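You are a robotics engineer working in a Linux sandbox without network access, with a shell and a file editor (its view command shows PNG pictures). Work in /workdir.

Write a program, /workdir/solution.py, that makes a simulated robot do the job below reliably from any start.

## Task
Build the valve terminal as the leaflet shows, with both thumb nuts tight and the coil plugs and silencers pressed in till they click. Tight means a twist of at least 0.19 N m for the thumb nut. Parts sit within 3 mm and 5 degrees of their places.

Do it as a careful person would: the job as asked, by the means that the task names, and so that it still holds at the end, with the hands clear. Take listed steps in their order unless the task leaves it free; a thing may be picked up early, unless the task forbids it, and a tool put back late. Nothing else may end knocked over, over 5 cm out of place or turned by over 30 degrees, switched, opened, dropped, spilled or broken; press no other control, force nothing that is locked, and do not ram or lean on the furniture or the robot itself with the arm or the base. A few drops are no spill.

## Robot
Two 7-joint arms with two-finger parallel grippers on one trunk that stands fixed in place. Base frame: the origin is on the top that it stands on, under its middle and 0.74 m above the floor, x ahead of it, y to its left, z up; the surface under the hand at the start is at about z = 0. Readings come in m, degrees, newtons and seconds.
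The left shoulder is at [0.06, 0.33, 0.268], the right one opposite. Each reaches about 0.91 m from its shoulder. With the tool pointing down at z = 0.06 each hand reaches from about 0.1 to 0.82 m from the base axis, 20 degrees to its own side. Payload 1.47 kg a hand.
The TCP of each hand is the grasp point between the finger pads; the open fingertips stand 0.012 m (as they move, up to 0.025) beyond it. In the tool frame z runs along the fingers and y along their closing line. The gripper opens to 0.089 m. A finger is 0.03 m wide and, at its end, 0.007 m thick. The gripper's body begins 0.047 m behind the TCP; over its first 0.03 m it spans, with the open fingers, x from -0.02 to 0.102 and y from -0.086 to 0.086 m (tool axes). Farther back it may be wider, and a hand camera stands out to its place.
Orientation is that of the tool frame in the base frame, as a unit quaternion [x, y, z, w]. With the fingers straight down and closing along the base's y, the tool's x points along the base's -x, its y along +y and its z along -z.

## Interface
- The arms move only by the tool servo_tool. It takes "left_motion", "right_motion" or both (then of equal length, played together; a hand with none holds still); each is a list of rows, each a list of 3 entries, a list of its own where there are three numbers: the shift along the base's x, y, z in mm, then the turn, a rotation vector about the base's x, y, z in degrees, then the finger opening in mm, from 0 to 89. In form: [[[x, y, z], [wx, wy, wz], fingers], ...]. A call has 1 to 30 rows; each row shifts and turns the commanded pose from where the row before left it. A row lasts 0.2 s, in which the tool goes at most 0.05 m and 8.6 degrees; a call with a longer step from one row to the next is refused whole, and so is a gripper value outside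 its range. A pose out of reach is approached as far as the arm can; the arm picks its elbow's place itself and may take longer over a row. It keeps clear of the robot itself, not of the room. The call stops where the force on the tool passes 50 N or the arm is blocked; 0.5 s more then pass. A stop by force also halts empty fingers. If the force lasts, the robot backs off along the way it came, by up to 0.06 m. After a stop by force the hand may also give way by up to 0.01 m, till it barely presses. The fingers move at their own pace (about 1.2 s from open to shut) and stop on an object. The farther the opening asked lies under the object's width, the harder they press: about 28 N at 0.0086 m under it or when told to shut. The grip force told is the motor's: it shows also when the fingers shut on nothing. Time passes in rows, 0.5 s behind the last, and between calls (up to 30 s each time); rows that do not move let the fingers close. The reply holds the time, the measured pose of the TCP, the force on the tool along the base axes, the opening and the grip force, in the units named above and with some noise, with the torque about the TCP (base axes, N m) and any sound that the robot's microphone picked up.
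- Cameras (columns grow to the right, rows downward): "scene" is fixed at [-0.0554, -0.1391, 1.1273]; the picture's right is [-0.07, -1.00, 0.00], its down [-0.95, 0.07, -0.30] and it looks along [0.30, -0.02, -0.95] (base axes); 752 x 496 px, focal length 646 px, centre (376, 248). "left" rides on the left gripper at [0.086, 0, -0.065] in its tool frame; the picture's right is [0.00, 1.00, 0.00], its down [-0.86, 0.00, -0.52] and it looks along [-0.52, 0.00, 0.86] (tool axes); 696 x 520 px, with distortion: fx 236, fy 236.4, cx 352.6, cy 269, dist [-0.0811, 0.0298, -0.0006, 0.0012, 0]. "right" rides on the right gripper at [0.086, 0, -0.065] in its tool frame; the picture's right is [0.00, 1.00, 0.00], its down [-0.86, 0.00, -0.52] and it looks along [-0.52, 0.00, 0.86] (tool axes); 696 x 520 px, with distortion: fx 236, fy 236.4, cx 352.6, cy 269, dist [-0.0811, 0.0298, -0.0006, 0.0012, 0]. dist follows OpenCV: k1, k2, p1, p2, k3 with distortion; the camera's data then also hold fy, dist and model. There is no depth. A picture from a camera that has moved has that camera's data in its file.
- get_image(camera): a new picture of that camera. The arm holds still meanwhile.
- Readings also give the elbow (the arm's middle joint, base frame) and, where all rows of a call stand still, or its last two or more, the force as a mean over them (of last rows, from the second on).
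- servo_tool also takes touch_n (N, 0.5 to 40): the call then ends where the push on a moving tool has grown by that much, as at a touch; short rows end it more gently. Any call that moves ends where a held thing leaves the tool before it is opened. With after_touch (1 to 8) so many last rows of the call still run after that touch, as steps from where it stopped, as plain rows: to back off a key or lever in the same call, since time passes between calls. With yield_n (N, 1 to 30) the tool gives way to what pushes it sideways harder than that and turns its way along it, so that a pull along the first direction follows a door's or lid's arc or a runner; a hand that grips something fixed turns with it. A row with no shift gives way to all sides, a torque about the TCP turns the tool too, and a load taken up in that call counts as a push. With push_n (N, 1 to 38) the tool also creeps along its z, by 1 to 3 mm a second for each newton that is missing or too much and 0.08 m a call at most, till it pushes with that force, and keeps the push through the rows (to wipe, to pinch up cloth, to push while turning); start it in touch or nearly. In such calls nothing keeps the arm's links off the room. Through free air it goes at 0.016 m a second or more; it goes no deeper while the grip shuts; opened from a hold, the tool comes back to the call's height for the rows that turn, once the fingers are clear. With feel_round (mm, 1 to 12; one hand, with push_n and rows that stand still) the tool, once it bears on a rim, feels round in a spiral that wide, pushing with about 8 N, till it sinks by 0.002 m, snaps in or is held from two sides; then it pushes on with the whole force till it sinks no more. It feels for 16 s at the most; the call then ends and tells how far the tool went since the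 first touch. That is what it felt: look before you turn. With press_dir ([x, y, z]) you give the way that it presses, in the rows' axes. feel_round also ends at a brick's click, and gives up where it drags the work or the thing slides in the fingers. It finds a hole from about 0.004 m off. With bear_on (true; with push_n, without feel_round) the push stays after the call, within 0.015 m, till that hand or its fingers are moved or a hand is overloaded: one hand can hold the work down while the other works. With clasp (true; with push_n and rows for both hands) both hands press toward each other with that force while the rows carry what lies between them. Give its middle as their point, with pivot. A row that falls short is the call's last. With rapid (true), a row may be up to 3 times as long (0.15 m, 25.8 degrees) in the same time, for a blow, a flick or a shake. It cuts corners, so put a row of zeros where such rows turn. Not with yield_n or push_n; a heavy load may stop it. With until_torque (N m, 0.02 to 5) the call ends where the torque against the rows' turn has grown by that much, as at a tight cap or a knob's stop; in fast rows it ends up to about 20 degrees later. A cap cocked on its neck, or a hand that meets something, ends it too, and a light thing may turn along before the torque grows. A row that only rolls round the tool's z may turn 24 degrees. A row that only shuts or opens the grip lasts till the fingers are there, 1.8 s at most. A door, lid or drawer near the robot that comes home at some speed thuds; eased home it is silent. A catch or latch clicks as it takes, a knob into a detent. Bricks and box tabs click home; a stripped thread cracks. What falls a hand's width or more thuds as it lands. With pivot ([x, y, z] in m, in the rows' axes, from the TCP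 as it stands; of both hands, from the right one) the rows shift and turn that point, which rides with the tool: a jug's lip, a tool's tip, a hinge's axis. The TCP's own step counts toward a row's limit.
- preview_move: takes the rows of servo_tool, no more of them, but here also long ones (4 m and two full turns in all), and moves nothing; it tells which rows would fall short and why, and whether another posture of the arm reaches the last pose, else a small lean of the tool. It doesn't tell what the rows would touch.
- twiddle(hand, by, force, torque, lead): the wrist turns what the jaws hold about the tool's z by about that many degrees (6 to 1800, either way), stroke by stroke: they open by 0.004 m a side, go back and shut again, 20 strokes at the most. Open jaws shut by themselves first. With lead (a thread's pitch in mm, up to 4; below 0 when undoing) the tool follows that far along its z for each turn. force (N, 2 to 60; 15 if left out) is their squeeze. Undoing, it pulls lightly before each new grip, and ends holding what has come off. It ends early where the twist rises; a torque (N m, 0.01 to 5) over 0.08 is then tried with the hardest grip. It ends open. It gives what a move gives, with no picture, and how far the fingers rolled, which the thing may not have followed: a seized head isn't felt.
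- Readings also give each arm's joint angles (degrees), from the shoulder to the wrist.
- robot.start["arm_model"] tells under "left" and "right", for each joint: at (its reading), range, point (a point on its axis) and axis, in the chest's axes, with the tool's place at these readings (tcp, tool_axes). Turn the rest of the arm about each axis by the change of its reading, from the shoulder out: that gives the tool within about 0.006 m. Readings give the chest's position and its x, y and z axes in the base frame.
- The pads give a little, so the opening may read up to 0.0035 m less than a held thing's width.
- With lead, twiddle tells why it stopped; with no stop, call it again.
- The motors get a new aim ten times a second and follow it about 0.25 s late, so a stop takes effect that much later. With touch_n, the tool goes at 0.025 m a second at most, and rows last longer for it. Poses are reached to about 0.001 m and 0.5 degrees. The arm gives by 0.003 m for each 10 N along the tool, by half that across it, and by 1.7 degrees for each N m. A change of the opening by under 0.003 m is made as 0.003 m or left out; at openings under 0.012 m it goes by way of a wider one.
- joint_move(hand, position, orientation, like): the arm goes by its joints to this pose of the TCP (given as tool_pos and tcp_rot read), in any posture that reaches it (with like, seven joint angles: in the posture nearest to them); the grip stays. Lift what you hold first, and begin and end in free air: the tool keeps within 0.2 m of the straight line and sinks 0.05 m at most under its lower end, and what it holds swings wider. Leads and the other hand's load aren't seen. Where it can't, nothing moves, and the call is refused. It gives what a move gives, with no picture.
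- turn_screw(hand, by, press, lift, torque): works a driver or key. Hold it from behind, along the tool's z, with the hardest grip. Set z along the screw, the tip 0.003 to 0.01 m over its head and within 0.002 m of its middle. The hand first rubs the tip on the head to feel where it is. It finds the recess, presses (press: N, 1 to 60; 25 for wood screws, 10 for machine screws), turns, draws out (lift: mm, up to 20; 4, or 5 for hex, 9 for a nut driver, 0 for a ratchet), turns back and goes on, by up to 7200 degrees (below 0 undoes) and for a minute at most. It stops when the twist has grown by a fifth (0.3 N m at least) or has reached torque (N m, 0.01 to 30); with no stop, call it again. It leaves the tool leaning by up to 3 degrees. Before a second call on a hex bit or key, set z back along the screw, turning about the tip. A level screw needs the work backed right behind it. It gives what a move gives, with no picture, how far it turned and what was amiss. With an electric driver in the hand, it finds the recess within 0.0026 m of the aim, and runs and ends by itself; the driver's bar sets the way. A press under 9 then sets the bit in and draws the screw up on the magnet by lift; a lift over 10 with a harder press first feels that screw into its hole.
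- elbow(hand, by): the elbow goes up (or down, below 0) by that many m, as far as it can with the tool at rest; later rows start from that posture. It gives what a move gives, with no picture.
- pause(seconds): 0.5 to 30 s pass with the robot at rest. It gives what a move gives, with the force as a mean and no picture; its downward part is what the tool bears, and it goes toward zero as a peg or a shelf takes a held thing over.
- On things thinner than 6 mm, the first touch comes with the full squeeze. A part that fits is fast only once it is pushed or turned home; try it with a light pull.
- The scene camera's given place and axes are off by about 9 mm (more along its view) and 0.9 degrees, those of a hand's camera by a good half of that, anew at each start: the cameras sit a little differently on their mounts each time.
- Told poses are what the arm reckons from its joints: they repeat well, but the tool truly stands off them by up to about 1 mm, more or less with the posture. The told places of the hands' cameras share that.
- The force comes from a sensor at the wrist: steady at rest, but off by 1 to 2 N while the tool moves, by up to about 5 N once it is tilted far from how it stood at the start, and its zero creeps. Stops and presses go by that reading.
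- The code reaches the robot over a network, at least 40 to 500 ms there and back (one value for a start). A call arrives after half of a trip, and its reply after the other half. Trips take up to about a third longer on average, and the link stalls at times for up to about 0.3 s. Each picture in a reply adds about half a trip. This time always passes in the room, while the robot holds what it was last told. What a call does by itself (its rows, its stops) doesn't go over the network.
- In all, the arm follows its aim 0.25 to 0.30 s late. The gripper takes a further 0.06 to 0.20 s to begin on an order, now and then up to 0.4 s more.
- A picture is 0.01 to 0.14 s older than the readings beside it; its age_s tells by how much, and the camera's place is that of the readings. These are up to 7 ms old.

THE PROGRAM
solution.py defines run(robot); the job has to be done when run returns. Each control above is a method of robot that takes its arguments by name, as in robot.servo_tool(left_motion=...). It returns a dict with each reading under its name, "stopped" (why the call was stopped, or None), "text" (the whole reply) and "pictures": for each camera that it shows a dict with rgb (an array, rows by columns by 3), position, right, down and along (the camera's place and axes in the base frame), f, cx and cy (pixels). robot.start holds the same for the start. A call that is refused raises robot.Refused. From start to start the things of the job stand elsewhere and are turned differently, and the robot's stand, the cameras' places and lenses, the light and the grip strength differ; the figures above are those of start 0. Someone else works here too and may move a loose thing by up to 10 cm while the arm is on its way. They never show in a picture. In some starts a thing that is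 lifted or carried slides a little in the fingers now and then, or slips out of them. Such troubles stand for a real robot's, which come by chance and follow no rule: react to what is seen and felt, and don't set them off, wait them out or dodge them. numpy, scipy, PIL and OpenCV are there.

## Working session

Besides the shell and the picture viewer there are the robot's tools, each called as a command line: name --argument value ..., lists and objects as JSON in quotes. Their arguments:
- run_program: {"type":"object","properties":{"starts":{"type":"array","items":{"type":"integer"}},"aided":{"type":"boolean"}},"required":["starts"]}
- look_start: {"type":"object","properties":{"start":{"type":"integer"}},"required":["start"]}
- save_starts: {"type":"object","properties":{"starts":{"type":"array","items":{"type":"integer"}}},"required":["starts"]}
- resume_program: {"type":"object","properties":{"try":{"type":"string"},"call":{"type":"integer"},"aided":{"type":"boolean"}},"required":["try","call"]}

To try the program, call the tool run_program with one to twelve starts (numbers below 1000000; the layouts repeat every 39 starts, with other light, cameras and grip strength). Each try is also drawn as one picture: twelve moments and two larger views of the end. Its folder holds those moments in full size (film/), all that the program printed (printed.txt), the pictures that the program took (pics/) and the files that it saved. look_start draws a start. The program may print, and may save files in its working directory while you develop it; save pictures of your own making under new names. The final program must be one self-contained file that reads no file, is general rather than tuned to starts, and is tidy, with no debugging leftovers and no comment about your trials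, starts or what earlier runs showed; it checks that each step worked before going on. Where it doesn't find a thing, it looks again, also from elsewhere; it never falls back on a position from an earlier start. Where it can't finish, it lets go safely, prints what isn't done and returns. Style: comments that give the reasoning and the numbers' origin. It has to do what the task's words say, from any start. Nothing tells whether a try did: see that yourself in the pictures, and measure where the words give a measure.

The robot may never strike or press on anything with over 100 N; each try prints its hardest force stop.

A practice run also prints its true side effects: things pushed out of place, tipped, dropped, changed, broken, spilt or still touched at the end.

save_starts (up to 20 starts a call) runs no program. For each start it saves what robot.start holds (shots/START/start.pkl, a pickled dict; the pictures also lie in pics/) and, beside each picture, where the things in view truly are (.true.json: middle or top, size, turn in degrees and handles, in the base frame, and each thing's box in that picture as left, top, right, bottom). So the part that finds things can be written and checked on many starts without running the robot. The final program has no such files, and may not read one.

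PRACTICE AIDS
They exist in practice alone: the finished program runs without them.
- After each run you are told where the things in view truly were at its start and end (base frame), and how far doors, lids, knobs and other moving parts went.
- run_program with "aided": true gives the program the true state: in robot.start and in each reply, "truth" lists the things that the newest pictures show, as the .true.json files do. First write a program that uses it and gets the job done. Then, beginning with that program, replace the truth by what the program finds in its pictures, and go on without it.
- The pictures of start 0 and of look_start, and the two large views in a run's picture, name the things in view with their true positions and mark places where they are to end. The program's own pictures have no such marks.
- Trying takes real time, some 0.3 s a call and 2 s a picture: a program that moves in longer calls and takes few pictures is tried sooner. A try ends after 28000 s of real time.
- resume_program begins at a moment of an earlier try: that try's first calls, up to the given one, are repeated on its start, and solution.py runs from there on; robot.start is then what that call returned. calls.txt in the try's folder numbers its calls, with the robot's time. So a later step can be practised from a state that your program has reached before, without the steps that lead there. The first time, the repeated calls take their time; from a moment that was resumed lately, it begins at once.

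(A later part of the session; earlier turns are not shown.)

```bash
cd /workdir; cat src/55_grasps.py src/60_plans.py src/65_manifold.py
```

```text
# ---------------------------------------------------------------- how the parts can be held and how they lie

Grasp = namedtuple("Grasp", "tool width cost")  # the tool's pose in the part's frame
TIP_GAP = 1.8  # left between a fingertip and what the part rests on


def pinch(tip, way, closing, width, costs=(0, 0)):
    """The two grasps whose fingertips point this way and end at tip: the camera may be on either side."""
    way = unit(np.asarray(way, float))
    return [Grasp(frame(np.cross(y, way), y, way, tip - way * tip_reach(width)), width, cost)
            for y, cost in zip((closing, -closing), costs)]


def slanted(corner, slant, width, cost):
    """A grasp for a part that lies on its -y side and is to stand up, the fingers slant degrees from upright at first.

    The fingertips' lowest corner then is at this (y, z) of the part. The camera has to be on the upper side.
    """
    sine, cosine = np.sin(np.radians(slant)), np.cos(np.radians(slant))
    tip = np.r_[0, corner] + FINGER_HALF * np.array([0, sine, -cosine])
    return [grasp for grasp in pinch(tip, (0, -cosine, -sine), X, width, (cost, cost)) if grasp.tool[1, 0] > 0]


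def all_round(solid, closing_axes):
    """Grasps of a solid from twelve sides; the slanting ones can turn it from one face on to the next."""
    grasps = []
    for k, angle in itertools.product(closing_axes, np.radians(np.arange(0, 360, 30))):
        i, j = np.eye(3)[[(k + 1) % 3, (k + 2) % 3]]
        way, across = np.cos(angle) * i + np.sin(angle) * j, np.cos(angle) * j - np.sin(angle) * i
        # The fingertips' corners stay short of the faces that they point at.
        deepest = np.minimum(solid.half - TIP_GAP - FINGER_HALF * np.abs(across), 8)
        tip = solid.centre + np.sign(way) * (np.abs(way) > 0.1) * deepest
        grasps += pinch(tip, way, np.eye(3)[k], 2 * solid.half[k], [10 + 8 * abs(np.sin(2 * angle)) + solid.half[k] / 4] * 2)
    return grasps


def touches(lean):
    """Tool poses that set the shut fingertips on the origin: upright with their middle or an end, or leaning with an edge."""
    ways = [(0 * X, x, 0) for x in (0, -10, 10)] if not lean else [
        (lean * X, 0, 7), (-lean * X, 0, -7), (lean * Y, -FINGER_HALF, 0), (-lean * Y, FINGER_HALF, 0)]
    return [turn(yaw * Z) @ DOWN @ turn(tilt) @ shift(-x, -y, -tip_reach(0)) for yaw in range(0, 360, 30) for tilt, x, y in ways]


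class Kind:
    """A sort of part: its shape, how many there are, the turns that leave it alike, the ways it can lie, and its grasps."""

    def __init__(self, shape, count, turns, rests, fitting, turning):
        self.shape, self.name, self.count = shape, shape.name, count
        self.fitting, self.grasps = fitting, fitting + turning
        self.twins = np.array([shift(*shape.middle) @ turn(vector) @ shift(*-shape.middle) for vector in turns])
        self.spheres = np.vstack([spheres_in(solid, 7) for solid in shape.solids if solid.half.min() > 1])
        # Each rest has the part's body over the origin; the first is how it is laid out.
        body = max(shape.solids, key=lambda solid: solid.half.prod())
        tipped = [turn(vector) @ shift(*-body.centre) for vector in rests]
        self.rests = [raised(pose, -apply(pose, shape.edge_points)[:, 2].min()) for pose in tipped]

    def twin_near(self, pose, other):
        """Of the poses that look like this one, the one turned most like the other."""
        poses = pose @ self.twins
        return poses[(poses[:, :3, :3] * other[:3, :3]).sum((1, 2)).argmax()]

    def holds(self):
        """For each rest and each grasp, whether the hand keeps off the table."""
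        placed = [carry(np.array(self.rests)[:, None] @ self.twins @ grasp.tool, hand_spheres(grasp.width)) for grasp in self.grasps]
        return np.column_stack([(spheres[..., 2] - spheres[..., 3]).min(-1).max(-1) > 0.4 for spheres in placed])

    def turns_needed(self):
        """For each rest, how often a part has to be put down on another side before it can be fitted."""
        needed = np.where(self.holds[:, :len(self.fitting)].any(1), 0, 9)
        for _ in self.rests:
            needed = np.minimum(needed, np.where(self.holds @ self.holds.T, needed + 1, 9).min(1))
        return needed


def valve_kind(shape):
    # Between fitted neighbours the gap is 14 wide: the fingers' thin ends go between the bodies, ahead of the coils.
    fitting = pinch((0, -11, 16), -Z, X, 22, (12, 0))
    return Kind(shape, 2, [0 * Z], [0 * Z, 90 * Y, -90 * Y, -90 * X, 90 * X, 143 * X], fitting, all_round(shape.solids[0], (0, 1)))


QUARTERS = [90 * k * Z for k in range(4)]
ROUND = [15 * k * Z for k in range(24)]
WHITE, BLUE = valve_kind(WHITE_VALVE), valve_kind(BLUE_VALVE)
BLANK = Kind(BLOCK, 1, [0 * Z, 180 * Z], [0 * Z, 90 * Y], pinch((0, -11, 16), -Z, X, 22, (12, 0)), all_round(BLOCK.solids[0], (0, 1)))
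# Behind the fitted bar only station 4 has no coil, so that is where a finger has room.
CLAMP = Kind(BAR, 1, [0 * Z, 180 * Z], [0 * Z], pinch((STATIONS[3], 0, TIP_GAP), -Z, Y, 14, (6, 0)),
             [grasp for x in (-60, -20, 0, 20, 60) for grasp in pinch((x, 0, TIP_GAP), -Z, Y, 14, [10 + abs(x) / 4] * 2)])
THUMB = Kind(NUT, 2, ROUND, [0 * Z, 90 * X, 180 * X], pinch((0, 0, 3), -Z, Y, 24.6)[:1], all_round(NUT.solids[0], (0,)))
# Where a lying plug or silencer has no room at its sides, it can be taken by its ends.
COIL_PLUG = Kind(PLUG, 4, QUARTERS, [90 * X, 0 * Z, 180 * X],
                 slanted((TIP_GAP - 9, 17), 55, 18, 0) + slanted((TIP_GAP - 9, 21), 45, 18, 3) + pinch((0, 0, 6), -Z, X, 18)[:1],
                 all_round(PLUG.solids[0], (0,)) + pinch((0, TIP_GAP - 9, 13.5), -Y, Z, 27, (25, 25)))
MUFFLER = Kind(SILENCER, 2, ROUND, [93 * X, 180 * X],
               slanted((TIP_GAP - 7.7, 33), 55, 15.4, 0) + slanted((TIP_GAP - 7.7, 37), 45, 15.4, 3),
               all_round(rod(0, 0, 7.7, (20.4, 49.5)), (0,)) + pinch((0, -5, 24.8), -Y, Z, 49.5, (25, 25)))
STAND = Kind(HOLDER, 1, [0 * Z, 180 * Z], [0 * Z], [], [])
KINDS = [WHITE, BLUE, BLANK, CLAMP, THUMB, COIL_PLUG, MUFFLER, STAND]
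# ---------------------------------------------------------------- planning a part's way

# How an arm gets at a part: the part's pose as the grasp takes it, the opening of the fingers,
# the tool's pose in free air from which it comes down, and the arm's posture up there.
Access = namedtuple("Access", "pose opening hover joints cost")
Move = namedtuple("Move", "arm grasp pick place fits")
Drag = namedtuple("Drag", "arm access way cost")


class Thing:
    """A part at a pose, with how sharply and how surely it was last seen there."""

    def __init__(self, kind, pose):
        self.kind, self.pose, self.fitted = kind, pose, False
        self.sharpness, self.trust, self.inspected = 0.0, 0.0, False

    @property
    def middle(self):
        return apply(self.pose, self.kind.shape.middle)

    @property
    def solids(self):
        return [(self.pose, solid) for solid in self.kind.shape.solids]


class Bench:
    """What is known to stand on the table, and the ways to move a part among it."""

    def __init__(self, rig):
        self.rig, self.things = rig, []
        self.manifold = None
        self.fixtures = []  # posed solids besides the manifold: the leaflet, the wall and the side tables
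        self.body = [(np.eye(4), solid) for solid in TRUNK + [solid for arm in rig.arms for solid in arm.chain.column]]
        self.barred = []  # arms with tool poses that turned out not to work

    def solids(self, without=None):
        posed = self.fixtures + [solid for thing in self.things if thing is not without for solid in thing.solids]
        return posed + [(self.manifold, solid) for solid in MANIFOLD.solids if self.manifold is not None]

    def loose(self, kind):
        return [thing for thing in self.things if thing.kind is kind and not thing.fitted]

    def space(self, arm, without=None, parked=False, extra=()):
        other = self.rig.other(arm)
        return Space(arm, other, other.parking if parked else other.joints, self.solids(without) + list(extra))

    def send(self, arm, joints, opening=None):
        """Takes an arm to a posture, with the other one out of its way."""
        other = self.rig.other(arm)
        if not other.parked:
            other.travel(other.parking, self.space(other))
        if opening is not None and abs(opening - arm.asked) > 0.5:
            arm.grip(opening)
        arm.travel(joints, self.space(arm))

    @contextlib.contextmanager
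    def barring(self, arm, tool):
        """After a setback in this block, the arm is not sent to this pose of the tool again."""
        try:
            yield
        except Setback:
            self.barred.append((arm.side, tool))
            raise

    def access(self, arm, space, kind, grasp, poses, gaps, tries=3):
        """The cheapest way for an arm to get a grasp on to a part in one of some poses, or None.

        The gaps are what the fingers may stand open on each side of the part, the wider ones preferred.
        """
        tools, options = poses @ grasp.tool, []
        usable = space.for_hand(tools, hand_spheres(grasp.width)) > 0.4
        for side, tool in self.barred:
            usable &= (side != arm.side) | (length(difference(np.broadcast_to(tool, tools.shape), tools)) > 20)
        rows = np.flatnonzero(usable)
        for gap in gaps:
            if len(rows):
                spheres = hand_spheres(grasp.width + 2 * gap)
                way = np.array([raised(tools[rows], height) for height in (0, 6, 14, LIFT)])
                room = space.for_hand(way, spheres, -np.inf).min(0)
                cost = 2 * (gaps[0] - gap) + 2 * np.maximum(0, 7 - room)
                cost += np.maximum(0, 22 - space.body.clearance(carry(way, spheres)).min(0))
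                options += [(c, row, grasp.width + 2 * gap) for c, row, r in zip(cost, rows, room) if r > 0.4]
                rows = rows[room < 4]
        # Worth trying first are the poses that lean the hand towards its shoulder and keep its roll joint free.
        outward = unit((tools[:, :3, 3] - arm.chain.shoulder) * (1, 1, 0))
        awkward = -10 * (outward * tools[:, :3, 2]).sum(1) + 20 * np.maximum(0, -(outward * tools[:, :3, 0]).sum(1) - 0.75)
        load, found = carry(inverse(grasp.tool), kind.spheres), []
        for cost, row, opening in sorted(options, key=lambda option: option[0] + awkward[option[1]])[:tries]:
            above = raised(tools[row], LIFT)
            hover = space.way_up(above, hand_spheres(opening), load)
            if posture := hover is not None and arm.reach([hover, above, tools[row]], space):
                found.append(Access(poses[row], opening, hover, posture.joints, cost + posture.cost))
        return min(found, key=lambda access: access.cost, default=None)

    def plan(self, thing, goal, put_downs=(0, 1, 2, 3)):
        """The first move of a part's way to its goal, on which it is put down as seldom as may be, of the numbers given."""
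        kind = thing.kind
        spaces = {arm: self.space(arm, thing, parked=True) for arm in self.rig.arms}
        # A part's way leads from stop to stop: "here", "goal", or a rest on an open spot of the table.
        stops = {(rest, tuple(spot), yaw): shift(*spot) @ turn((heading(self.manifold) + yaw) * Z) @ kind.rests[rest]
                 for spot in self.free_spots(thing) for yaw in (0, 180, 45, 225, 90, 270, 135, 315) for rest in range(len(kind.rests))}
        poses = {"here": thing.pose, "goal": goal, **stops}

        @functools.cache
        def access(arm, index, stop):
            gaps = RELEASE_GAPS if stop == "goal" else PICK_GAPS
            return self.access(arm, spaces[arm], kind, kind.grasps[index], poses[stop] @ kind.twins, gaps)

        def move(arm, index, start, end):
            if access(arm, index, start) and access(arm, index, end):
                return Move(arm, kind.grasps[index], access(arm, index, start), access(arm, index, end), end == "goal")
            return None

        @functools.cache
        def onward(start, count, limit):
            """The first move of a way with so many put-downs, on which nothing but the first pick is more awkward than the limit."""
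            if not count:
                moves = [move(arm, index, start, "goal") for arm in spaces for index in range(len(kind.fitting))]
                return min((each for each in moves if each and move_cost(each) < limit), key=move_cost, default=None)
            useful = kind.holds & (kind.turns_needed < count)[:, None]
            picks = [(kind.grasps[index].cost + pick.cost, arm, index) for arm in spaces for index in np.flatnonzero(useful.any(0))
                     if (pick := access(arm, index, start)) and (start == "here" or pick.cost < limit / 2)]
            for _, arm, index in sorted(picks, key=lambda pick: pick[0])[:4]:
                for end in stops:
                    first = useful[end[0], index] and move(arm, index, start, end)
                    if first and first.place.cost < limit / 2 and onward(end, count - 1, limit):
                        return first
            return None

        direct = onward("here", 0, np.inf) if 0 in put_downs else None
        if direct:
            staged = move_cost(direct) > AWKWARD and 1 in put_downs and onward("here", 1, AWKWARD)
            return staged if staged and move_cost(staged) + AWKWARD / 2 < move_cost(direct) else direct
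        ways = (onward("here", count, limit) for count in put_downs if count for limit in (AWKWARD, 2 * AWKWARD))
        return next(filter(None, ways), None)

    def plan_drag(self, thing):
        """For a part that no grasp gets at, a way to slide it into the open with the shut fingertips on its top; or None."""
        half, own = thing.kind.shape.bounds.half, Obstacles(thing.solids)
        over = thing.middle + 100 * Z + np.outer((0, -0.4, 0.4), thing.pose[:3, half.argmax()] * half.max())
        tops = [eye - (depth - 1) * Z for eye in over if np.isfinite(depth := own.cast(eye, -Z[None])[0][0])]
        ways = np.array([far * spoke(angle) for far in (20, 40, 70) for angle in steps_along(np.pi, 0.4)])
        slides = np.array([[shift(*(share * way)) for share in np.linspace(0, 1, 9)] for way in ways])
        # A part lies in the open when the fingers have 30 mm round it and the hand, 95 mm higher up, has 120.
        posed, spheres = self.solids(thing) + self.body, carry(slides @ thing.pose, thing.kind.spheres)
        room = Obstacles(posed).clearance(spheres, 30)
        openness = 2 * room + Obstacles(posed + [(self.manifold, SKYLINE)]).clearance(spheres + (0, 0, 95, 0), 120)
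        gain = (room >= np.minimum(room[:, :1] - 0.3, 4)).all(1) * (openness[:, -1] - openness[:, 0] - 0.1 * length(ways))
        drags = []
        for lean, arm in itertools.product((0, 25, 45), self.rig.arms):
            space = self.space(arm, parked=True)
            tools = np.array([shift(*top) @ touch for top in tops for touch in touches(lean)])
            access = self.access(arm, space, thing.kind, Grasp(np.eye(4), 0, 0), tools, (0,), tries=16)
            for k in np.argsort(-gain)[:12] if access else ():
                path = slides[k] @ access.pose
                passable = gain[k] > 3 and self.space(arm, thing, parked=True).for_hand(path, hand_spheres(0)).min() > 0.4
                if passable and arm.reach([access.hover, access.pose, path[-1]], space):
                    # Flat on the part, the fingertips hold it far better than with an edge.
                    drags.append(Drag(arm, access, ways[k], access.cost + 0.6 * lean - 0.5 * gain[k]))
                    break
        return min(drags, key=lambda drag: drag.cost, default=None)

    def hemmed_in(self, thing, later):
        """Whether a hand would have no easy way to a part if these posed solids stood there as well."""
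        kind, spaces = thing.kind, [(arm, self.space(arm, thing, parked=True, extra=later)) for arm in self.rig.arms]
        ways = (self.access(arm, space, kind, grasp, thing.pose @ kind.twins, PICK_GAPS) for grasp in kind.grasps for arm, space in spaces)
        return not any(access and access.cost < AWKWARD / 2 for access in ways)

    def free_spots(self, thing, count=5):
        """Open places on the table to put a part down, at an easy reach and not far from where it is."""
        grid = apply(self.manifold, np.array(list(itertools.product(range(-440, 441, 20), range(-260, 121, 20), [0]))))
        radius = length(thing.kind.shape.bounds.half[:2])
        probes = np.column_stack([grid + 10 * Z, np.full(len(grid), radius)])[:, None]
        room = Obstacles(self.solids(thing) + self.body).clearance(probes, 90)
        reaches = np.array([length((grid - arm.chain.shoulder)[:, :2]) for arm in self.rig.arms])
        cost = 0.1 * length(grid - thing.middle) - room + 0.4 * np.maximum(0, np.abs(reaches - 480) - 110).sum(0)
        cost[(room < 15) | (length(grid - thing.middle) < 30)] = np.inf
        spots = []
        while len(spots) < count and np.isfinite(cost.min()):
            spots.append(grid[cost.argmin()])
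            cost[length(grid - spots[-1]) < 90] = np.inf
        return spots


def move_cost(move):
    return move.grasp.cost + move.pick.cost + move.place.cost + 0.02 * length(move.pick.joints - move.place.joints)


AWKWARD = 56.0  # a move that costs more is cramped enough to prefer putting the part down on the way
LIFT = 25.0  # the last stretch down to a part, and the first one up, is always plumb
PICK_GAPS, RELEASE_GAPS = (10, 6, 3.5), (3, 2)
# ---------------------------------------------------------------- finding the manifold and measuring the cameras

def spot_manifold(view, yaws):
    """The manifold's rough pose by its five dark gaskets, sought in the picture redrawn from above; None if they don't show."""
    cell, half, centre = 3.0, 190, 330 * X  # the stations then lie 12 cells apart
    steps = np.arange(-half, half + 1) * cell
    pixels = view.pixels(np.stack([*np.meshgrid(steps, steps), np.full((len(steps),) * 2, DECK)], -1) + centre)
    top = view.sample(np.log(view.rgb.mean(2) + 5), pixels)

    def best(yaws, scales):
        found = []
        for yaw, scale in itertools.product(yaws, scales):
            spin = cv2.getRotationMatrix2D((half, half), yaw, 1 / scale)
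            turned = cv2.warpAffine(top, spin, top.shape, borderMode=cv2.BORDER_REPLICATE)
            gasket, deck = cv2.blur(turned, (7, 17)), cv2.blur(turned, (5, 17))
            sides = np.array([np.roll(deck, at + side, 1) - np.roll(gasket, at, 1) for at in range(-24, 25, 12) for side in (-6, 6)])
            _, contrast, _, middle = cv2.minMaxLoc(np.minimum(sides.mean(0), sides.min(0) + 0.3))
            found.append((contrast, yaw, scale, middle))
        return max(found)

    # A camera that sits up to 20 mm off its told place shows the pattern up to a tenth larger or smaller.
    rough = best(yaws, (0.95, 1.05))[1]
    contrast, yaw, scale, middle = best(rough + np.arange(-3.0, 4), np.arange(0.89, 1.12, 0.02))
    if contrast < 0.55:  # the gaskets are darker than the deck by 0.7 to 1 in log brightness
        return None
    pose = shift(*centre) @ turn(yaw * Z) @ shift(*((np.array(middle) - half) * cell * scale))
    return shift(*((view.eye - apply(pose, DECK * Z)) * (1 - 1 / scale))) @ pose


def right_way_round(view, pose):
    """The gaskets look the same from both sides; the blue ports are at the back."""
    def blueness(candidate):
        rims = [(x + 6 * np.cos(a), y + 6 * np.sin(a), PORT_TOP) for x, y in PORTS for a in range(6)]
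        pixels = view.pixels(apply(candidate, rims))
        rgb = view.sample(view.rgb, pixels[None])[0] + 5
        return (np.log(rgb[:, 2] / rgb[:, 0]).clip(0) * view.shows(pixels)).sum()

    return max((pose, pose @ turn(180 * Z)), key=blueness)


# One picture's measure of the manifold: the pose in the camera's frame, and the information on it in base axes.
Sighting = namedtuple("Sighting", "view seen information")


def sight_manifold(view, cover, known):
    """Measures the manifold in one picture; a known pose, if there is one, narrows the search for its heading."""
    pose = spot_manifold(view, np.arange(-180.0, 0, 4) if known is None else [heading(known)])
    if pose is None:
        return None
    pose = right_way_round(view, pose) if known is None else pose
    # The gaskets alone come first: the many parallel edges round the deck are easily taken for each other.
    prior = stiffness((20, 20, 20, 0.7, 0.7, 5))
    pose = fit_pose(GASKETS, pose, [(view, cover)], prior, (4, 3, 3, 2, 2))
    pose = fit_pose(MANIFOLD, pose, [(view, cover)], prior, (2.5, 2.5, 2, 2, 1.5, 1.5))
    match = match_edges(view, MANIFOLD, pose, cover, 1.5)
    if (match.weights * (np.abs(match.misses) < 0.6)).sum() < max(200, 0.5 * len(match.misses)):
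        return None
    information = normal_equations(match, pose[:3, 3], 1.5)[0] + 1e-3 * np.eye(6)
    # The arm truly stands up to 1 mm off its told pose, which no number of edge points averages out.
    doubt = np.linalg.inv(information) + np.diag(np.square([0.5, 0.5, 0.5, 0.2, 0.2, 0.1]))
    # Glare widens bright faces by a fraction of a pixel, which shows as an error in range: 0.5 mm at 250, 3 at 600.
    sight_line = pose[:3, 3] - view.eye
    doubt[:3, :3] += np.outer(sight_line, sight_line) * (8e-6 * length(sight_line)) ** 2
    return Sighting(view, inverse(view.pose) @ pose, np.linalg.inv(doubt))


def calibrate(cameras, sightings):
    """Sets the cameras' mounts so that all sightings show one manifold that stands on the table, and gives its pose."""
    first = sightings[0].view.pose @ sightings[0].seen
    weights = [np.linalg.cholesky(sighting.information).T for sighting in sightings]

    def settle(values):
        for camera, step in zip(cameras, values[3:].reshape(-1, 6)):
            camera.mount = moved(camera.told_mount, step)
        return shift(first[0, 3] + values[0], first[1, 3] + values[1]) @ turn((heading(first) + values[2]) * Z)

    def misses(values):
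        pose = settle(values)
        rows = [weight @ difference(pose, s.view.pose @ s.seen) for s, weight in zip(sightings, weights)]
        softened = [row / (1 + (length(row) / 6) ** 2) ** 0.25 for row in rows]  # one bad fit must not spoil the rest
        return np.concatenate(softened + [values[3:] / np.tile([10, 10, 10, 0.7, 0.7, 0.7], len(cameras))])

    return settle(least_squares(misses, np.zeros(3 + 6 * len(cameras))).x)
```

```bash
cd /workdir; cat src/68_reading.py src/70_lookout.py
```

```text
# ---------------------------------------------------------------- finding parts in a picture

# The materials that betray a part on the table, the least patch of them (mm2) that counts, and the parts that may be behind it.
SEEDS = [(("red",), 150, [CLAMP]), (("blue",), 60, [BLUE]), (("orange", "brown", "brass"), 50, [COIL_PLUG, MUFFLER, THUMB]),
         (("light", "dark", "black"), 150, [WHITE, BLUE, BLANK, STAND])]
ON_TABLE = stiffness((3, 3, 0.01, 0.01, 0.01, 8))


def refine(view, thing, cover, prior):
    """Fits a thing to the edges, which may lie up to 2.2 mm off at first, and gives their support."""
    shape, reach = thing.kind.shape, max(2, 2.2 * view.scale(thing.middle))
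    thing.pose = fit_pose(shape, thing.pose, [(view, cover)], prior, np.geomspace(reach, 1.5, 5))
    return support(view, shape, thing.pose, cover)


def identify(evidence, patch, kinds, upset, level=0.0):
    """The part of one of these kinds, lying on this level, that best explains a patch, and its support.

    A part is taken to lie as it was laid out unless the picture clearly says otherwise or its kind is among the upset.
    """
    view, chance, found = evidence.view, np.random.default_rng(0), []
    for kind in kinds:
        shape = kind.shape
        for order, rest in enumerate(raised(np.array(kind.rests), level)):
            odds, count = (1, 400) if order == 0 else (0.95, 400) if kind in upset else (0.75, 120)
            # Each guess lays some point of the part, turned some way, on some pixel of the patch.
            guesses = np.column_stack([np.zeros((count, 2)), np.linspace(0, 360, count)])
            points = apply(planar(guesses) @ rest, chance.choice(shape.face_points, (count, 1)))[:, 0]
            rays = evidence.rays[chance.choice(patch, count)]
            guesses[:, :2] = (view.eye + rays * (points - view.eye)[:, 2:] / rays[:, 2:] - points)[:, :2]
            best, area = climb(lambda values: evidence.weigh(shape, planar(values) @ rest)[0], guesses,
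                               np.abs(rest[:3, :3]) @ shape.bounds.half, flips=True)
            found.append((odds * area, Thing(kind, planar(best[None])[0] @ rest)))
    found.sort(key=lambda each: -each[0])
    cover = Obstacles(evidence.posed)
    rivals = [(area, thing, refine(view, thing, cover, ON_TABLE)) for area, thing in found[:3] if area >= 0.7 * max(found[0][0], 0)]
    return max(rivals, key=lambda rival: rival[0] * (0.5 + rival[2]), default=(0, None, 0))[1:]


def detect(evidence, wanted, upset):
    """The parts of the wanted kinds that a picture shows besides its known scene, the largest patches taken first."""
    found, tried = [], {colours: np.zeros(len(evidence.rays), bool) for colours, _, _ in SEEDS}
    for _ in range(24):
        patches = [(area, patch, colours, kinds) for colours, least, kinds in SEEDS if wanted.intersection(kinds)
                   for area, patch in evidence.patches(colours) if area > least and tried[colours][patch].mean() < 0.5]
        if not patches:
            break
        _, patch, colours, kinds = max(patches, key=lambda each: each[0])
        tried[colours][patch] = True
        thing, backing = identify(evidence, patch, [kind for kind in kinds if kind in wanted], upset)
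        if thing:
            seen = evidence.appraise(thing.kind.shape, thing.pose)
            room = Obstacles(evidence.posed).clearance(carry(thing.pose, thing.kind.spheres))
            # True parts fit by 0.4 to 0.85 with a support of 0.5 to 1; shadows and slivers of other things fail in one of these.
            if min(seen.fit / 0.25, backing / 0.4, (seen.fit + backing) / 0.9, seen.share / 0.4) > 1 and room > -4:
                thing.sharpness, thing.trust = seen.sharpness, seen.fit + backing + min(seen.sharpness, 1)
                evidence.paint(thing.solids)
                found.append(thing)
    return found
# ---------------------------------------------------------------- looking about

Viewpoint = namedtuple("Viewpoint", "cost arm joints tool")
GRID = np.stack(np.meshgrid(np.arange(-600.0, 601, 20), np.arange(-370.0, 401, 20), [8.0]), -1)[:, :, 0]  # over the table


class Lookout:
    """Takes the pictures, and keeps what the bench knows in step with them."""

    def __init__(self, bench):
        self.bench, self.rig = bench, bench.rig
        self.sightings, self.sheets = [], []
        self.upset = set()  # kinds of which a part may have fallen over
        self.doubt = np.ones(GRID.shape[:2])  # how much it is worth looking at each cell of the grid

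    def viewpoints(self, arm, point, height, ahead):
        """From all round, easy postures with the fingers down that have a point this far below and ahead of the camera."""
        space, mount = self.bench.space(arm, parked=True), arm.camera.told_mount
        place = shift(-ahead, 0, height) @ DOWN @ shift(*-mount[:3, 3])
        tools = np.array([shift(*point) @ turn(yaw * Z) @ place for yaw in range(0, 360, 30)])
        found = []
        for tool in tools[space.for_hand(tools, hand_spheres(WIDEST), FLOOR - MARGIN) > MARGIN + 2]:
            eye = (tool @ mount)[:3, 3]
            if not any(solids.hide(eye, point[None])[0] for solids in (space.room, space.column)):
                joints, cost = arm.reach([tool], space) or (None, np.inf)
                if cost < AWKWARD:  # the arm that is out already saves parking it
                    found.append(Viewpoint(cost + 10 * (not self.rig.other(arm).parked), arm, joints, tool))
        return found

    def visit(self, options, cost=lambda option: option.cost):
        """Takes a picture from the best viewpoint that the arm gets to; gives the arm and the view, or None."""
        for option in sorted(options, key=cost)[:4]:
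            try:
                self.bench.send(option.arm, option.joints, opening=WIDEST)
                return option.arm, option.arm.look()
            except Setback:
                continue
        return None

    # ------------------------------------------------ the fixed scene

    def sight(self, arm, view):
        """Measures the manifold in a picture and adjusts it, and the cameras, to all measures so far."""
        cover = Obstacles((view.tool, solid) for solid in arm.cover(12))
        sighting = sight_manifold(view, cover, self.bench.manifold)
        if sighting:
            self.sightings.append(sighting)
            self.bench.manifold = calibrate([each.camera for each in self.rig.arms], self.sightings)

    def begin(self):
        """Finds the manifold, has each camera see it from all sides to learn where that camera sits, and reads these views."""
        bench, views = self.bench, [(arm, arm.view_of(self.rig.robot.start)) for arm in self.rig.arms]
        for arm, view in views:
            self.sight(arm, view)
        if bench.manifold is None:
            self.seek_manifold()
        bench.fixtures = [(bench.manifold, solid) for solid in SURROUNDINGS]
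        bench.fixtures += [(bench.manifold @ pose, solid) for pose, solid in LEAFLET_ZONE]
        for arm in self.rig.arms:
            arm.choose_parking(bench.space(arm, parked=True))
        for arm in self.rig.arms[::-1]:
            options = [option for x in (-45, 45) for option in self.viewpoints(arm, apply(bench.manifold, (x, 0, 45)), 210, 100)]
            for _ in range(7):
                if sum(sighting.view.camera is arm.camera for sighting in self.sightings) > 3:
                    break
                taken = np.array([view.tool for each, view in views if each is arm])

                def sameness(option):
                    steps = difference(taken, np.broadcast_to(option.tool, taken.shape))
                    return option.cost - (0.1 * length(steps[:, :2]).clip(0, 150) + 0.6 * length(steps[:, 3:]).clip(0, 70)).min()

                if seen := self.visit(options, sameness):
                    views.append(seen)
                    self.sight(*seen)
        self.find_leaflet(views)
        for arm, view in views[2:]:
            self.observe(arm, view)

    def seek_manifold(self):
        """Looks for the manifold from well above the leaflet, over the middle of each arm's reach."""
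        for arm, y, yaw in itertools.product(self.rig.arms, (0, 150, -150), (0, 40, -40)):
            tool = shift(300, y, 400) @ turn(yaw * Z) @ DOWN
            posture = arm.reach([tool], self.bench.space(arm, parked=True))
            if seen := posture and self.visit([Viewpoint(posture.cost, arm, posture.joints, tool)]):
                self.sight(*seen)
            if self.bench.manifold is not None:
                return
        raise Setback("the manifold is nowhere to be seen")

    def find_leaflet(self, views):
        """Fits the leaflet to where paper hides the table, and keeps the arms off its true place from then on."""
        bench, samples = self.bench, []
        for arm, view in views:
            evidence = self.evidence(arm, view, [])
            pixels = np.flatnonzero(evidence.colours == TABLE_TOP)[::17]
            gains = evidence.gain(evidence.coarse_tones.reshape(-1, 3)[pixels], LIGHT, TABLE_TOP)
            samples.append((view.eye, evidence.rays[pixels], gains))

        def paper(values):
            tents = [Obstacles(leaflet(pose)[1:]) for pose in bench.manifold @ planar(values)]
            return np.array([sum(gains[tent.cast(eye, rays)[1] >= 0].sum() for eye, rays, gains in samples) for tent in tents])

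        guesses = np.array(list(itertools.product(range(-150, 151, 60), range(215, 320, 25), range(-16, 17, 8))), float)
        best, _ = climb(paper, guesses, np.array([210, 100]), steps=(10, 6, 4, 3, 2, 1))
        self.sheets = leaflet(bench.manifold @ planar(best[None])[0], grown=6)
        bench.fixtures = [(bench.manifold, solid) for solid in SURROUNDINGS] + self.sheets

    # ------------------------------------------------ the parts

    def scene(self, arm, tool, things, grown=2.5):
        """What an arm's camera has before it: the fixed scene, the robot, and these things."""
        posed = [(self.bench.manifold, solid) for solid in [TABLE] + MANIFOLD.solids] + self.sheets
        posed += [(tool, solid) for solid in arm.cover(grown)]
        return posed + self.bench.body + [solid for thing in things for solid in thing.solids]

    def evidence(self, arm, view, things):
        return Evidence(view, self.scene(arm, view.tool, things))

    def covered(self, arm, tool):
        """Which cells of the grid an arm's camera sees from this tool pose, near enough to be sure of a plug."""
        eye, cells = tool @ arm.camera.mount, apply(self.bench.manifold, GRID.reshape(-1, 3))
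        seen = arm.camera.shows(arm.camera.pixels(apply(inverse(eye), cells)), 15) & (length(cells - eye[:3, 3]) < 450)
        seen[seen] = ~Obstacles(self.scene(arm, tool, self.bench.things)).hide(eye[:3, 3], cells[seen], grown=3)
        return seen.reshape(GRID.shape[:2])

    def observe(self, arm, view):
        """Reads a picture: a part that it gainsays, or shows much better than before, is found anew."""
        things = self.bench.things
        evidence, doubted = self.evidence(arm, view, [thing for thing in things if thing.fitted]), []
        for thing in sorted((thing for thing in things if not thing.fitted), key=lambda thing: length(thing.middle - view.eye)):
            seen = evidence.appraise(thing.kind.shape, thing.pose)
            judged = seen.share > 0.4 and length(thing.middle - view.eye) < FARTHEST - 60
            if judged and (seen.fit < 0.1 or seen.sharpness > 1.25 * thing.sharpness):
                doubted.append((thing, seen))
            else:
                evidence.paint(thing.solids)
        wanted = {kind for kind in KINDS if sum(thing.kind is kind and thing.fitted for thing in things) < kind.count}
        fresh = detect(evidence, wanted, self.upset)
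        taken = Obstacles(solid for thing in fresh for solid in thing.solids)
        for thing, seen in doubted:
            if seen.fit < 0 or taken.clearance(carry(thing.pose, thing.kind.spheres)) < -3:
                things.remove(thing)
                self.suspect(thing.middle, 0.3 * (seen.fit < 0))
        things += fresh
        for kind in KINDS:  # where there seem to be too many, the least sure are old places or illusions
            ranked = sorted((thing for thing in things if thing.kind is kind),
                            key=lambda thing: -thing.trust - 9 * thing.fitted - 0.5 * (thing in fresh))
            for thing in ranked[kind.count:]:
                things.remove(thing)
        self.doubt[self.covered(arm, view.tool)] *= 0.15

    def suspect(self, point, weight=1.0):
        """Makes the next search begin round this point."""
        self.doubt += weight * np.exp(-0.5 * (length((apply(self.bench.manifold, GRID) - point)[..., :2]) / 90) ** 2)

    def search(self):
        """Takes and reads one more picture, of the part of the table that is most in doubt."""
        bench, cells = self.bench, apply(self.bench.manifold, GRID)
        body = Obstacles(self.scene(self.rig.arms[0], raised(DOWN, 1000), bench.things)[1:])
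        free = body.clearance(np.dstack([cells, np.zeros(cells.shape[:2])])[..., None, :]) > 8
        # Parts are laid out within reach, and seldom behind the leaflet or at the table's rim.
        worth = free * np.exp(-(length(GRID[..., :2] / (560, 330)) / 1.1) ** 4)
        for _ in range(8):
            most = cv2.GaussianBlur(self.doubt * worth, (0, 0), 3) * free
            point = cells.reshape(-1, 3)[most.argmax()]
            options = [option for arm in self.rig.arms for height, ahead in ((250, 70), (230, 210))
                       for option in self.viewpoints(arm, point, height, ahead)]
            stake = (self.doubt * worth * (length(cells - point) < 300)).sum()
            seen = self.visit(options, lambda option: option.cost
                              - 80 * (self.doubt * worth)[self.covered(option.arm, option.tool)].sum() / stake)
            self.doubt[length(cells - point) < 70] *= 0.3
            if seen:
                return self.observe(*seen)
        raise Setback("the arms find no place to look from")

    def survey(self):
        """Looks about till the whole kit is known, so that no hand comes down on a part unseen."""
        for _ in range(10):
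            if len(self.bench.things) < sum(kind.count for kind in KINDS):
                self.search()

    def find(self, kind):
        """The loose parts of a kind, searched for if none is known."""
        for _ in range(14):
            if self.bench.loose(kind):
                return self.bench.loose(kind)
            self.search()
        raise Setback(f"no {kind.name} is to be found")

    def inspect(self, thing):
        """Looks closely at a part that was only seen from afar, as its heading or kind may be wrong; tells whether it did."""
        if thing.sharpness > 0.7 or thing.inspected:
            return False
        thing.inspected, point = True, thing.middle * (1, 1, 0) + (2 * thing.middle[2] + 3) * Z
        for height, ahead in ((165, 70), (190, 150), (260, 60)):
            if seen := self.visit([option for arm in self.rig.arms for option in self.viewpoints(arm, point, height, ahead)]):
                self.observe(*seen)
                return True
        return False
```

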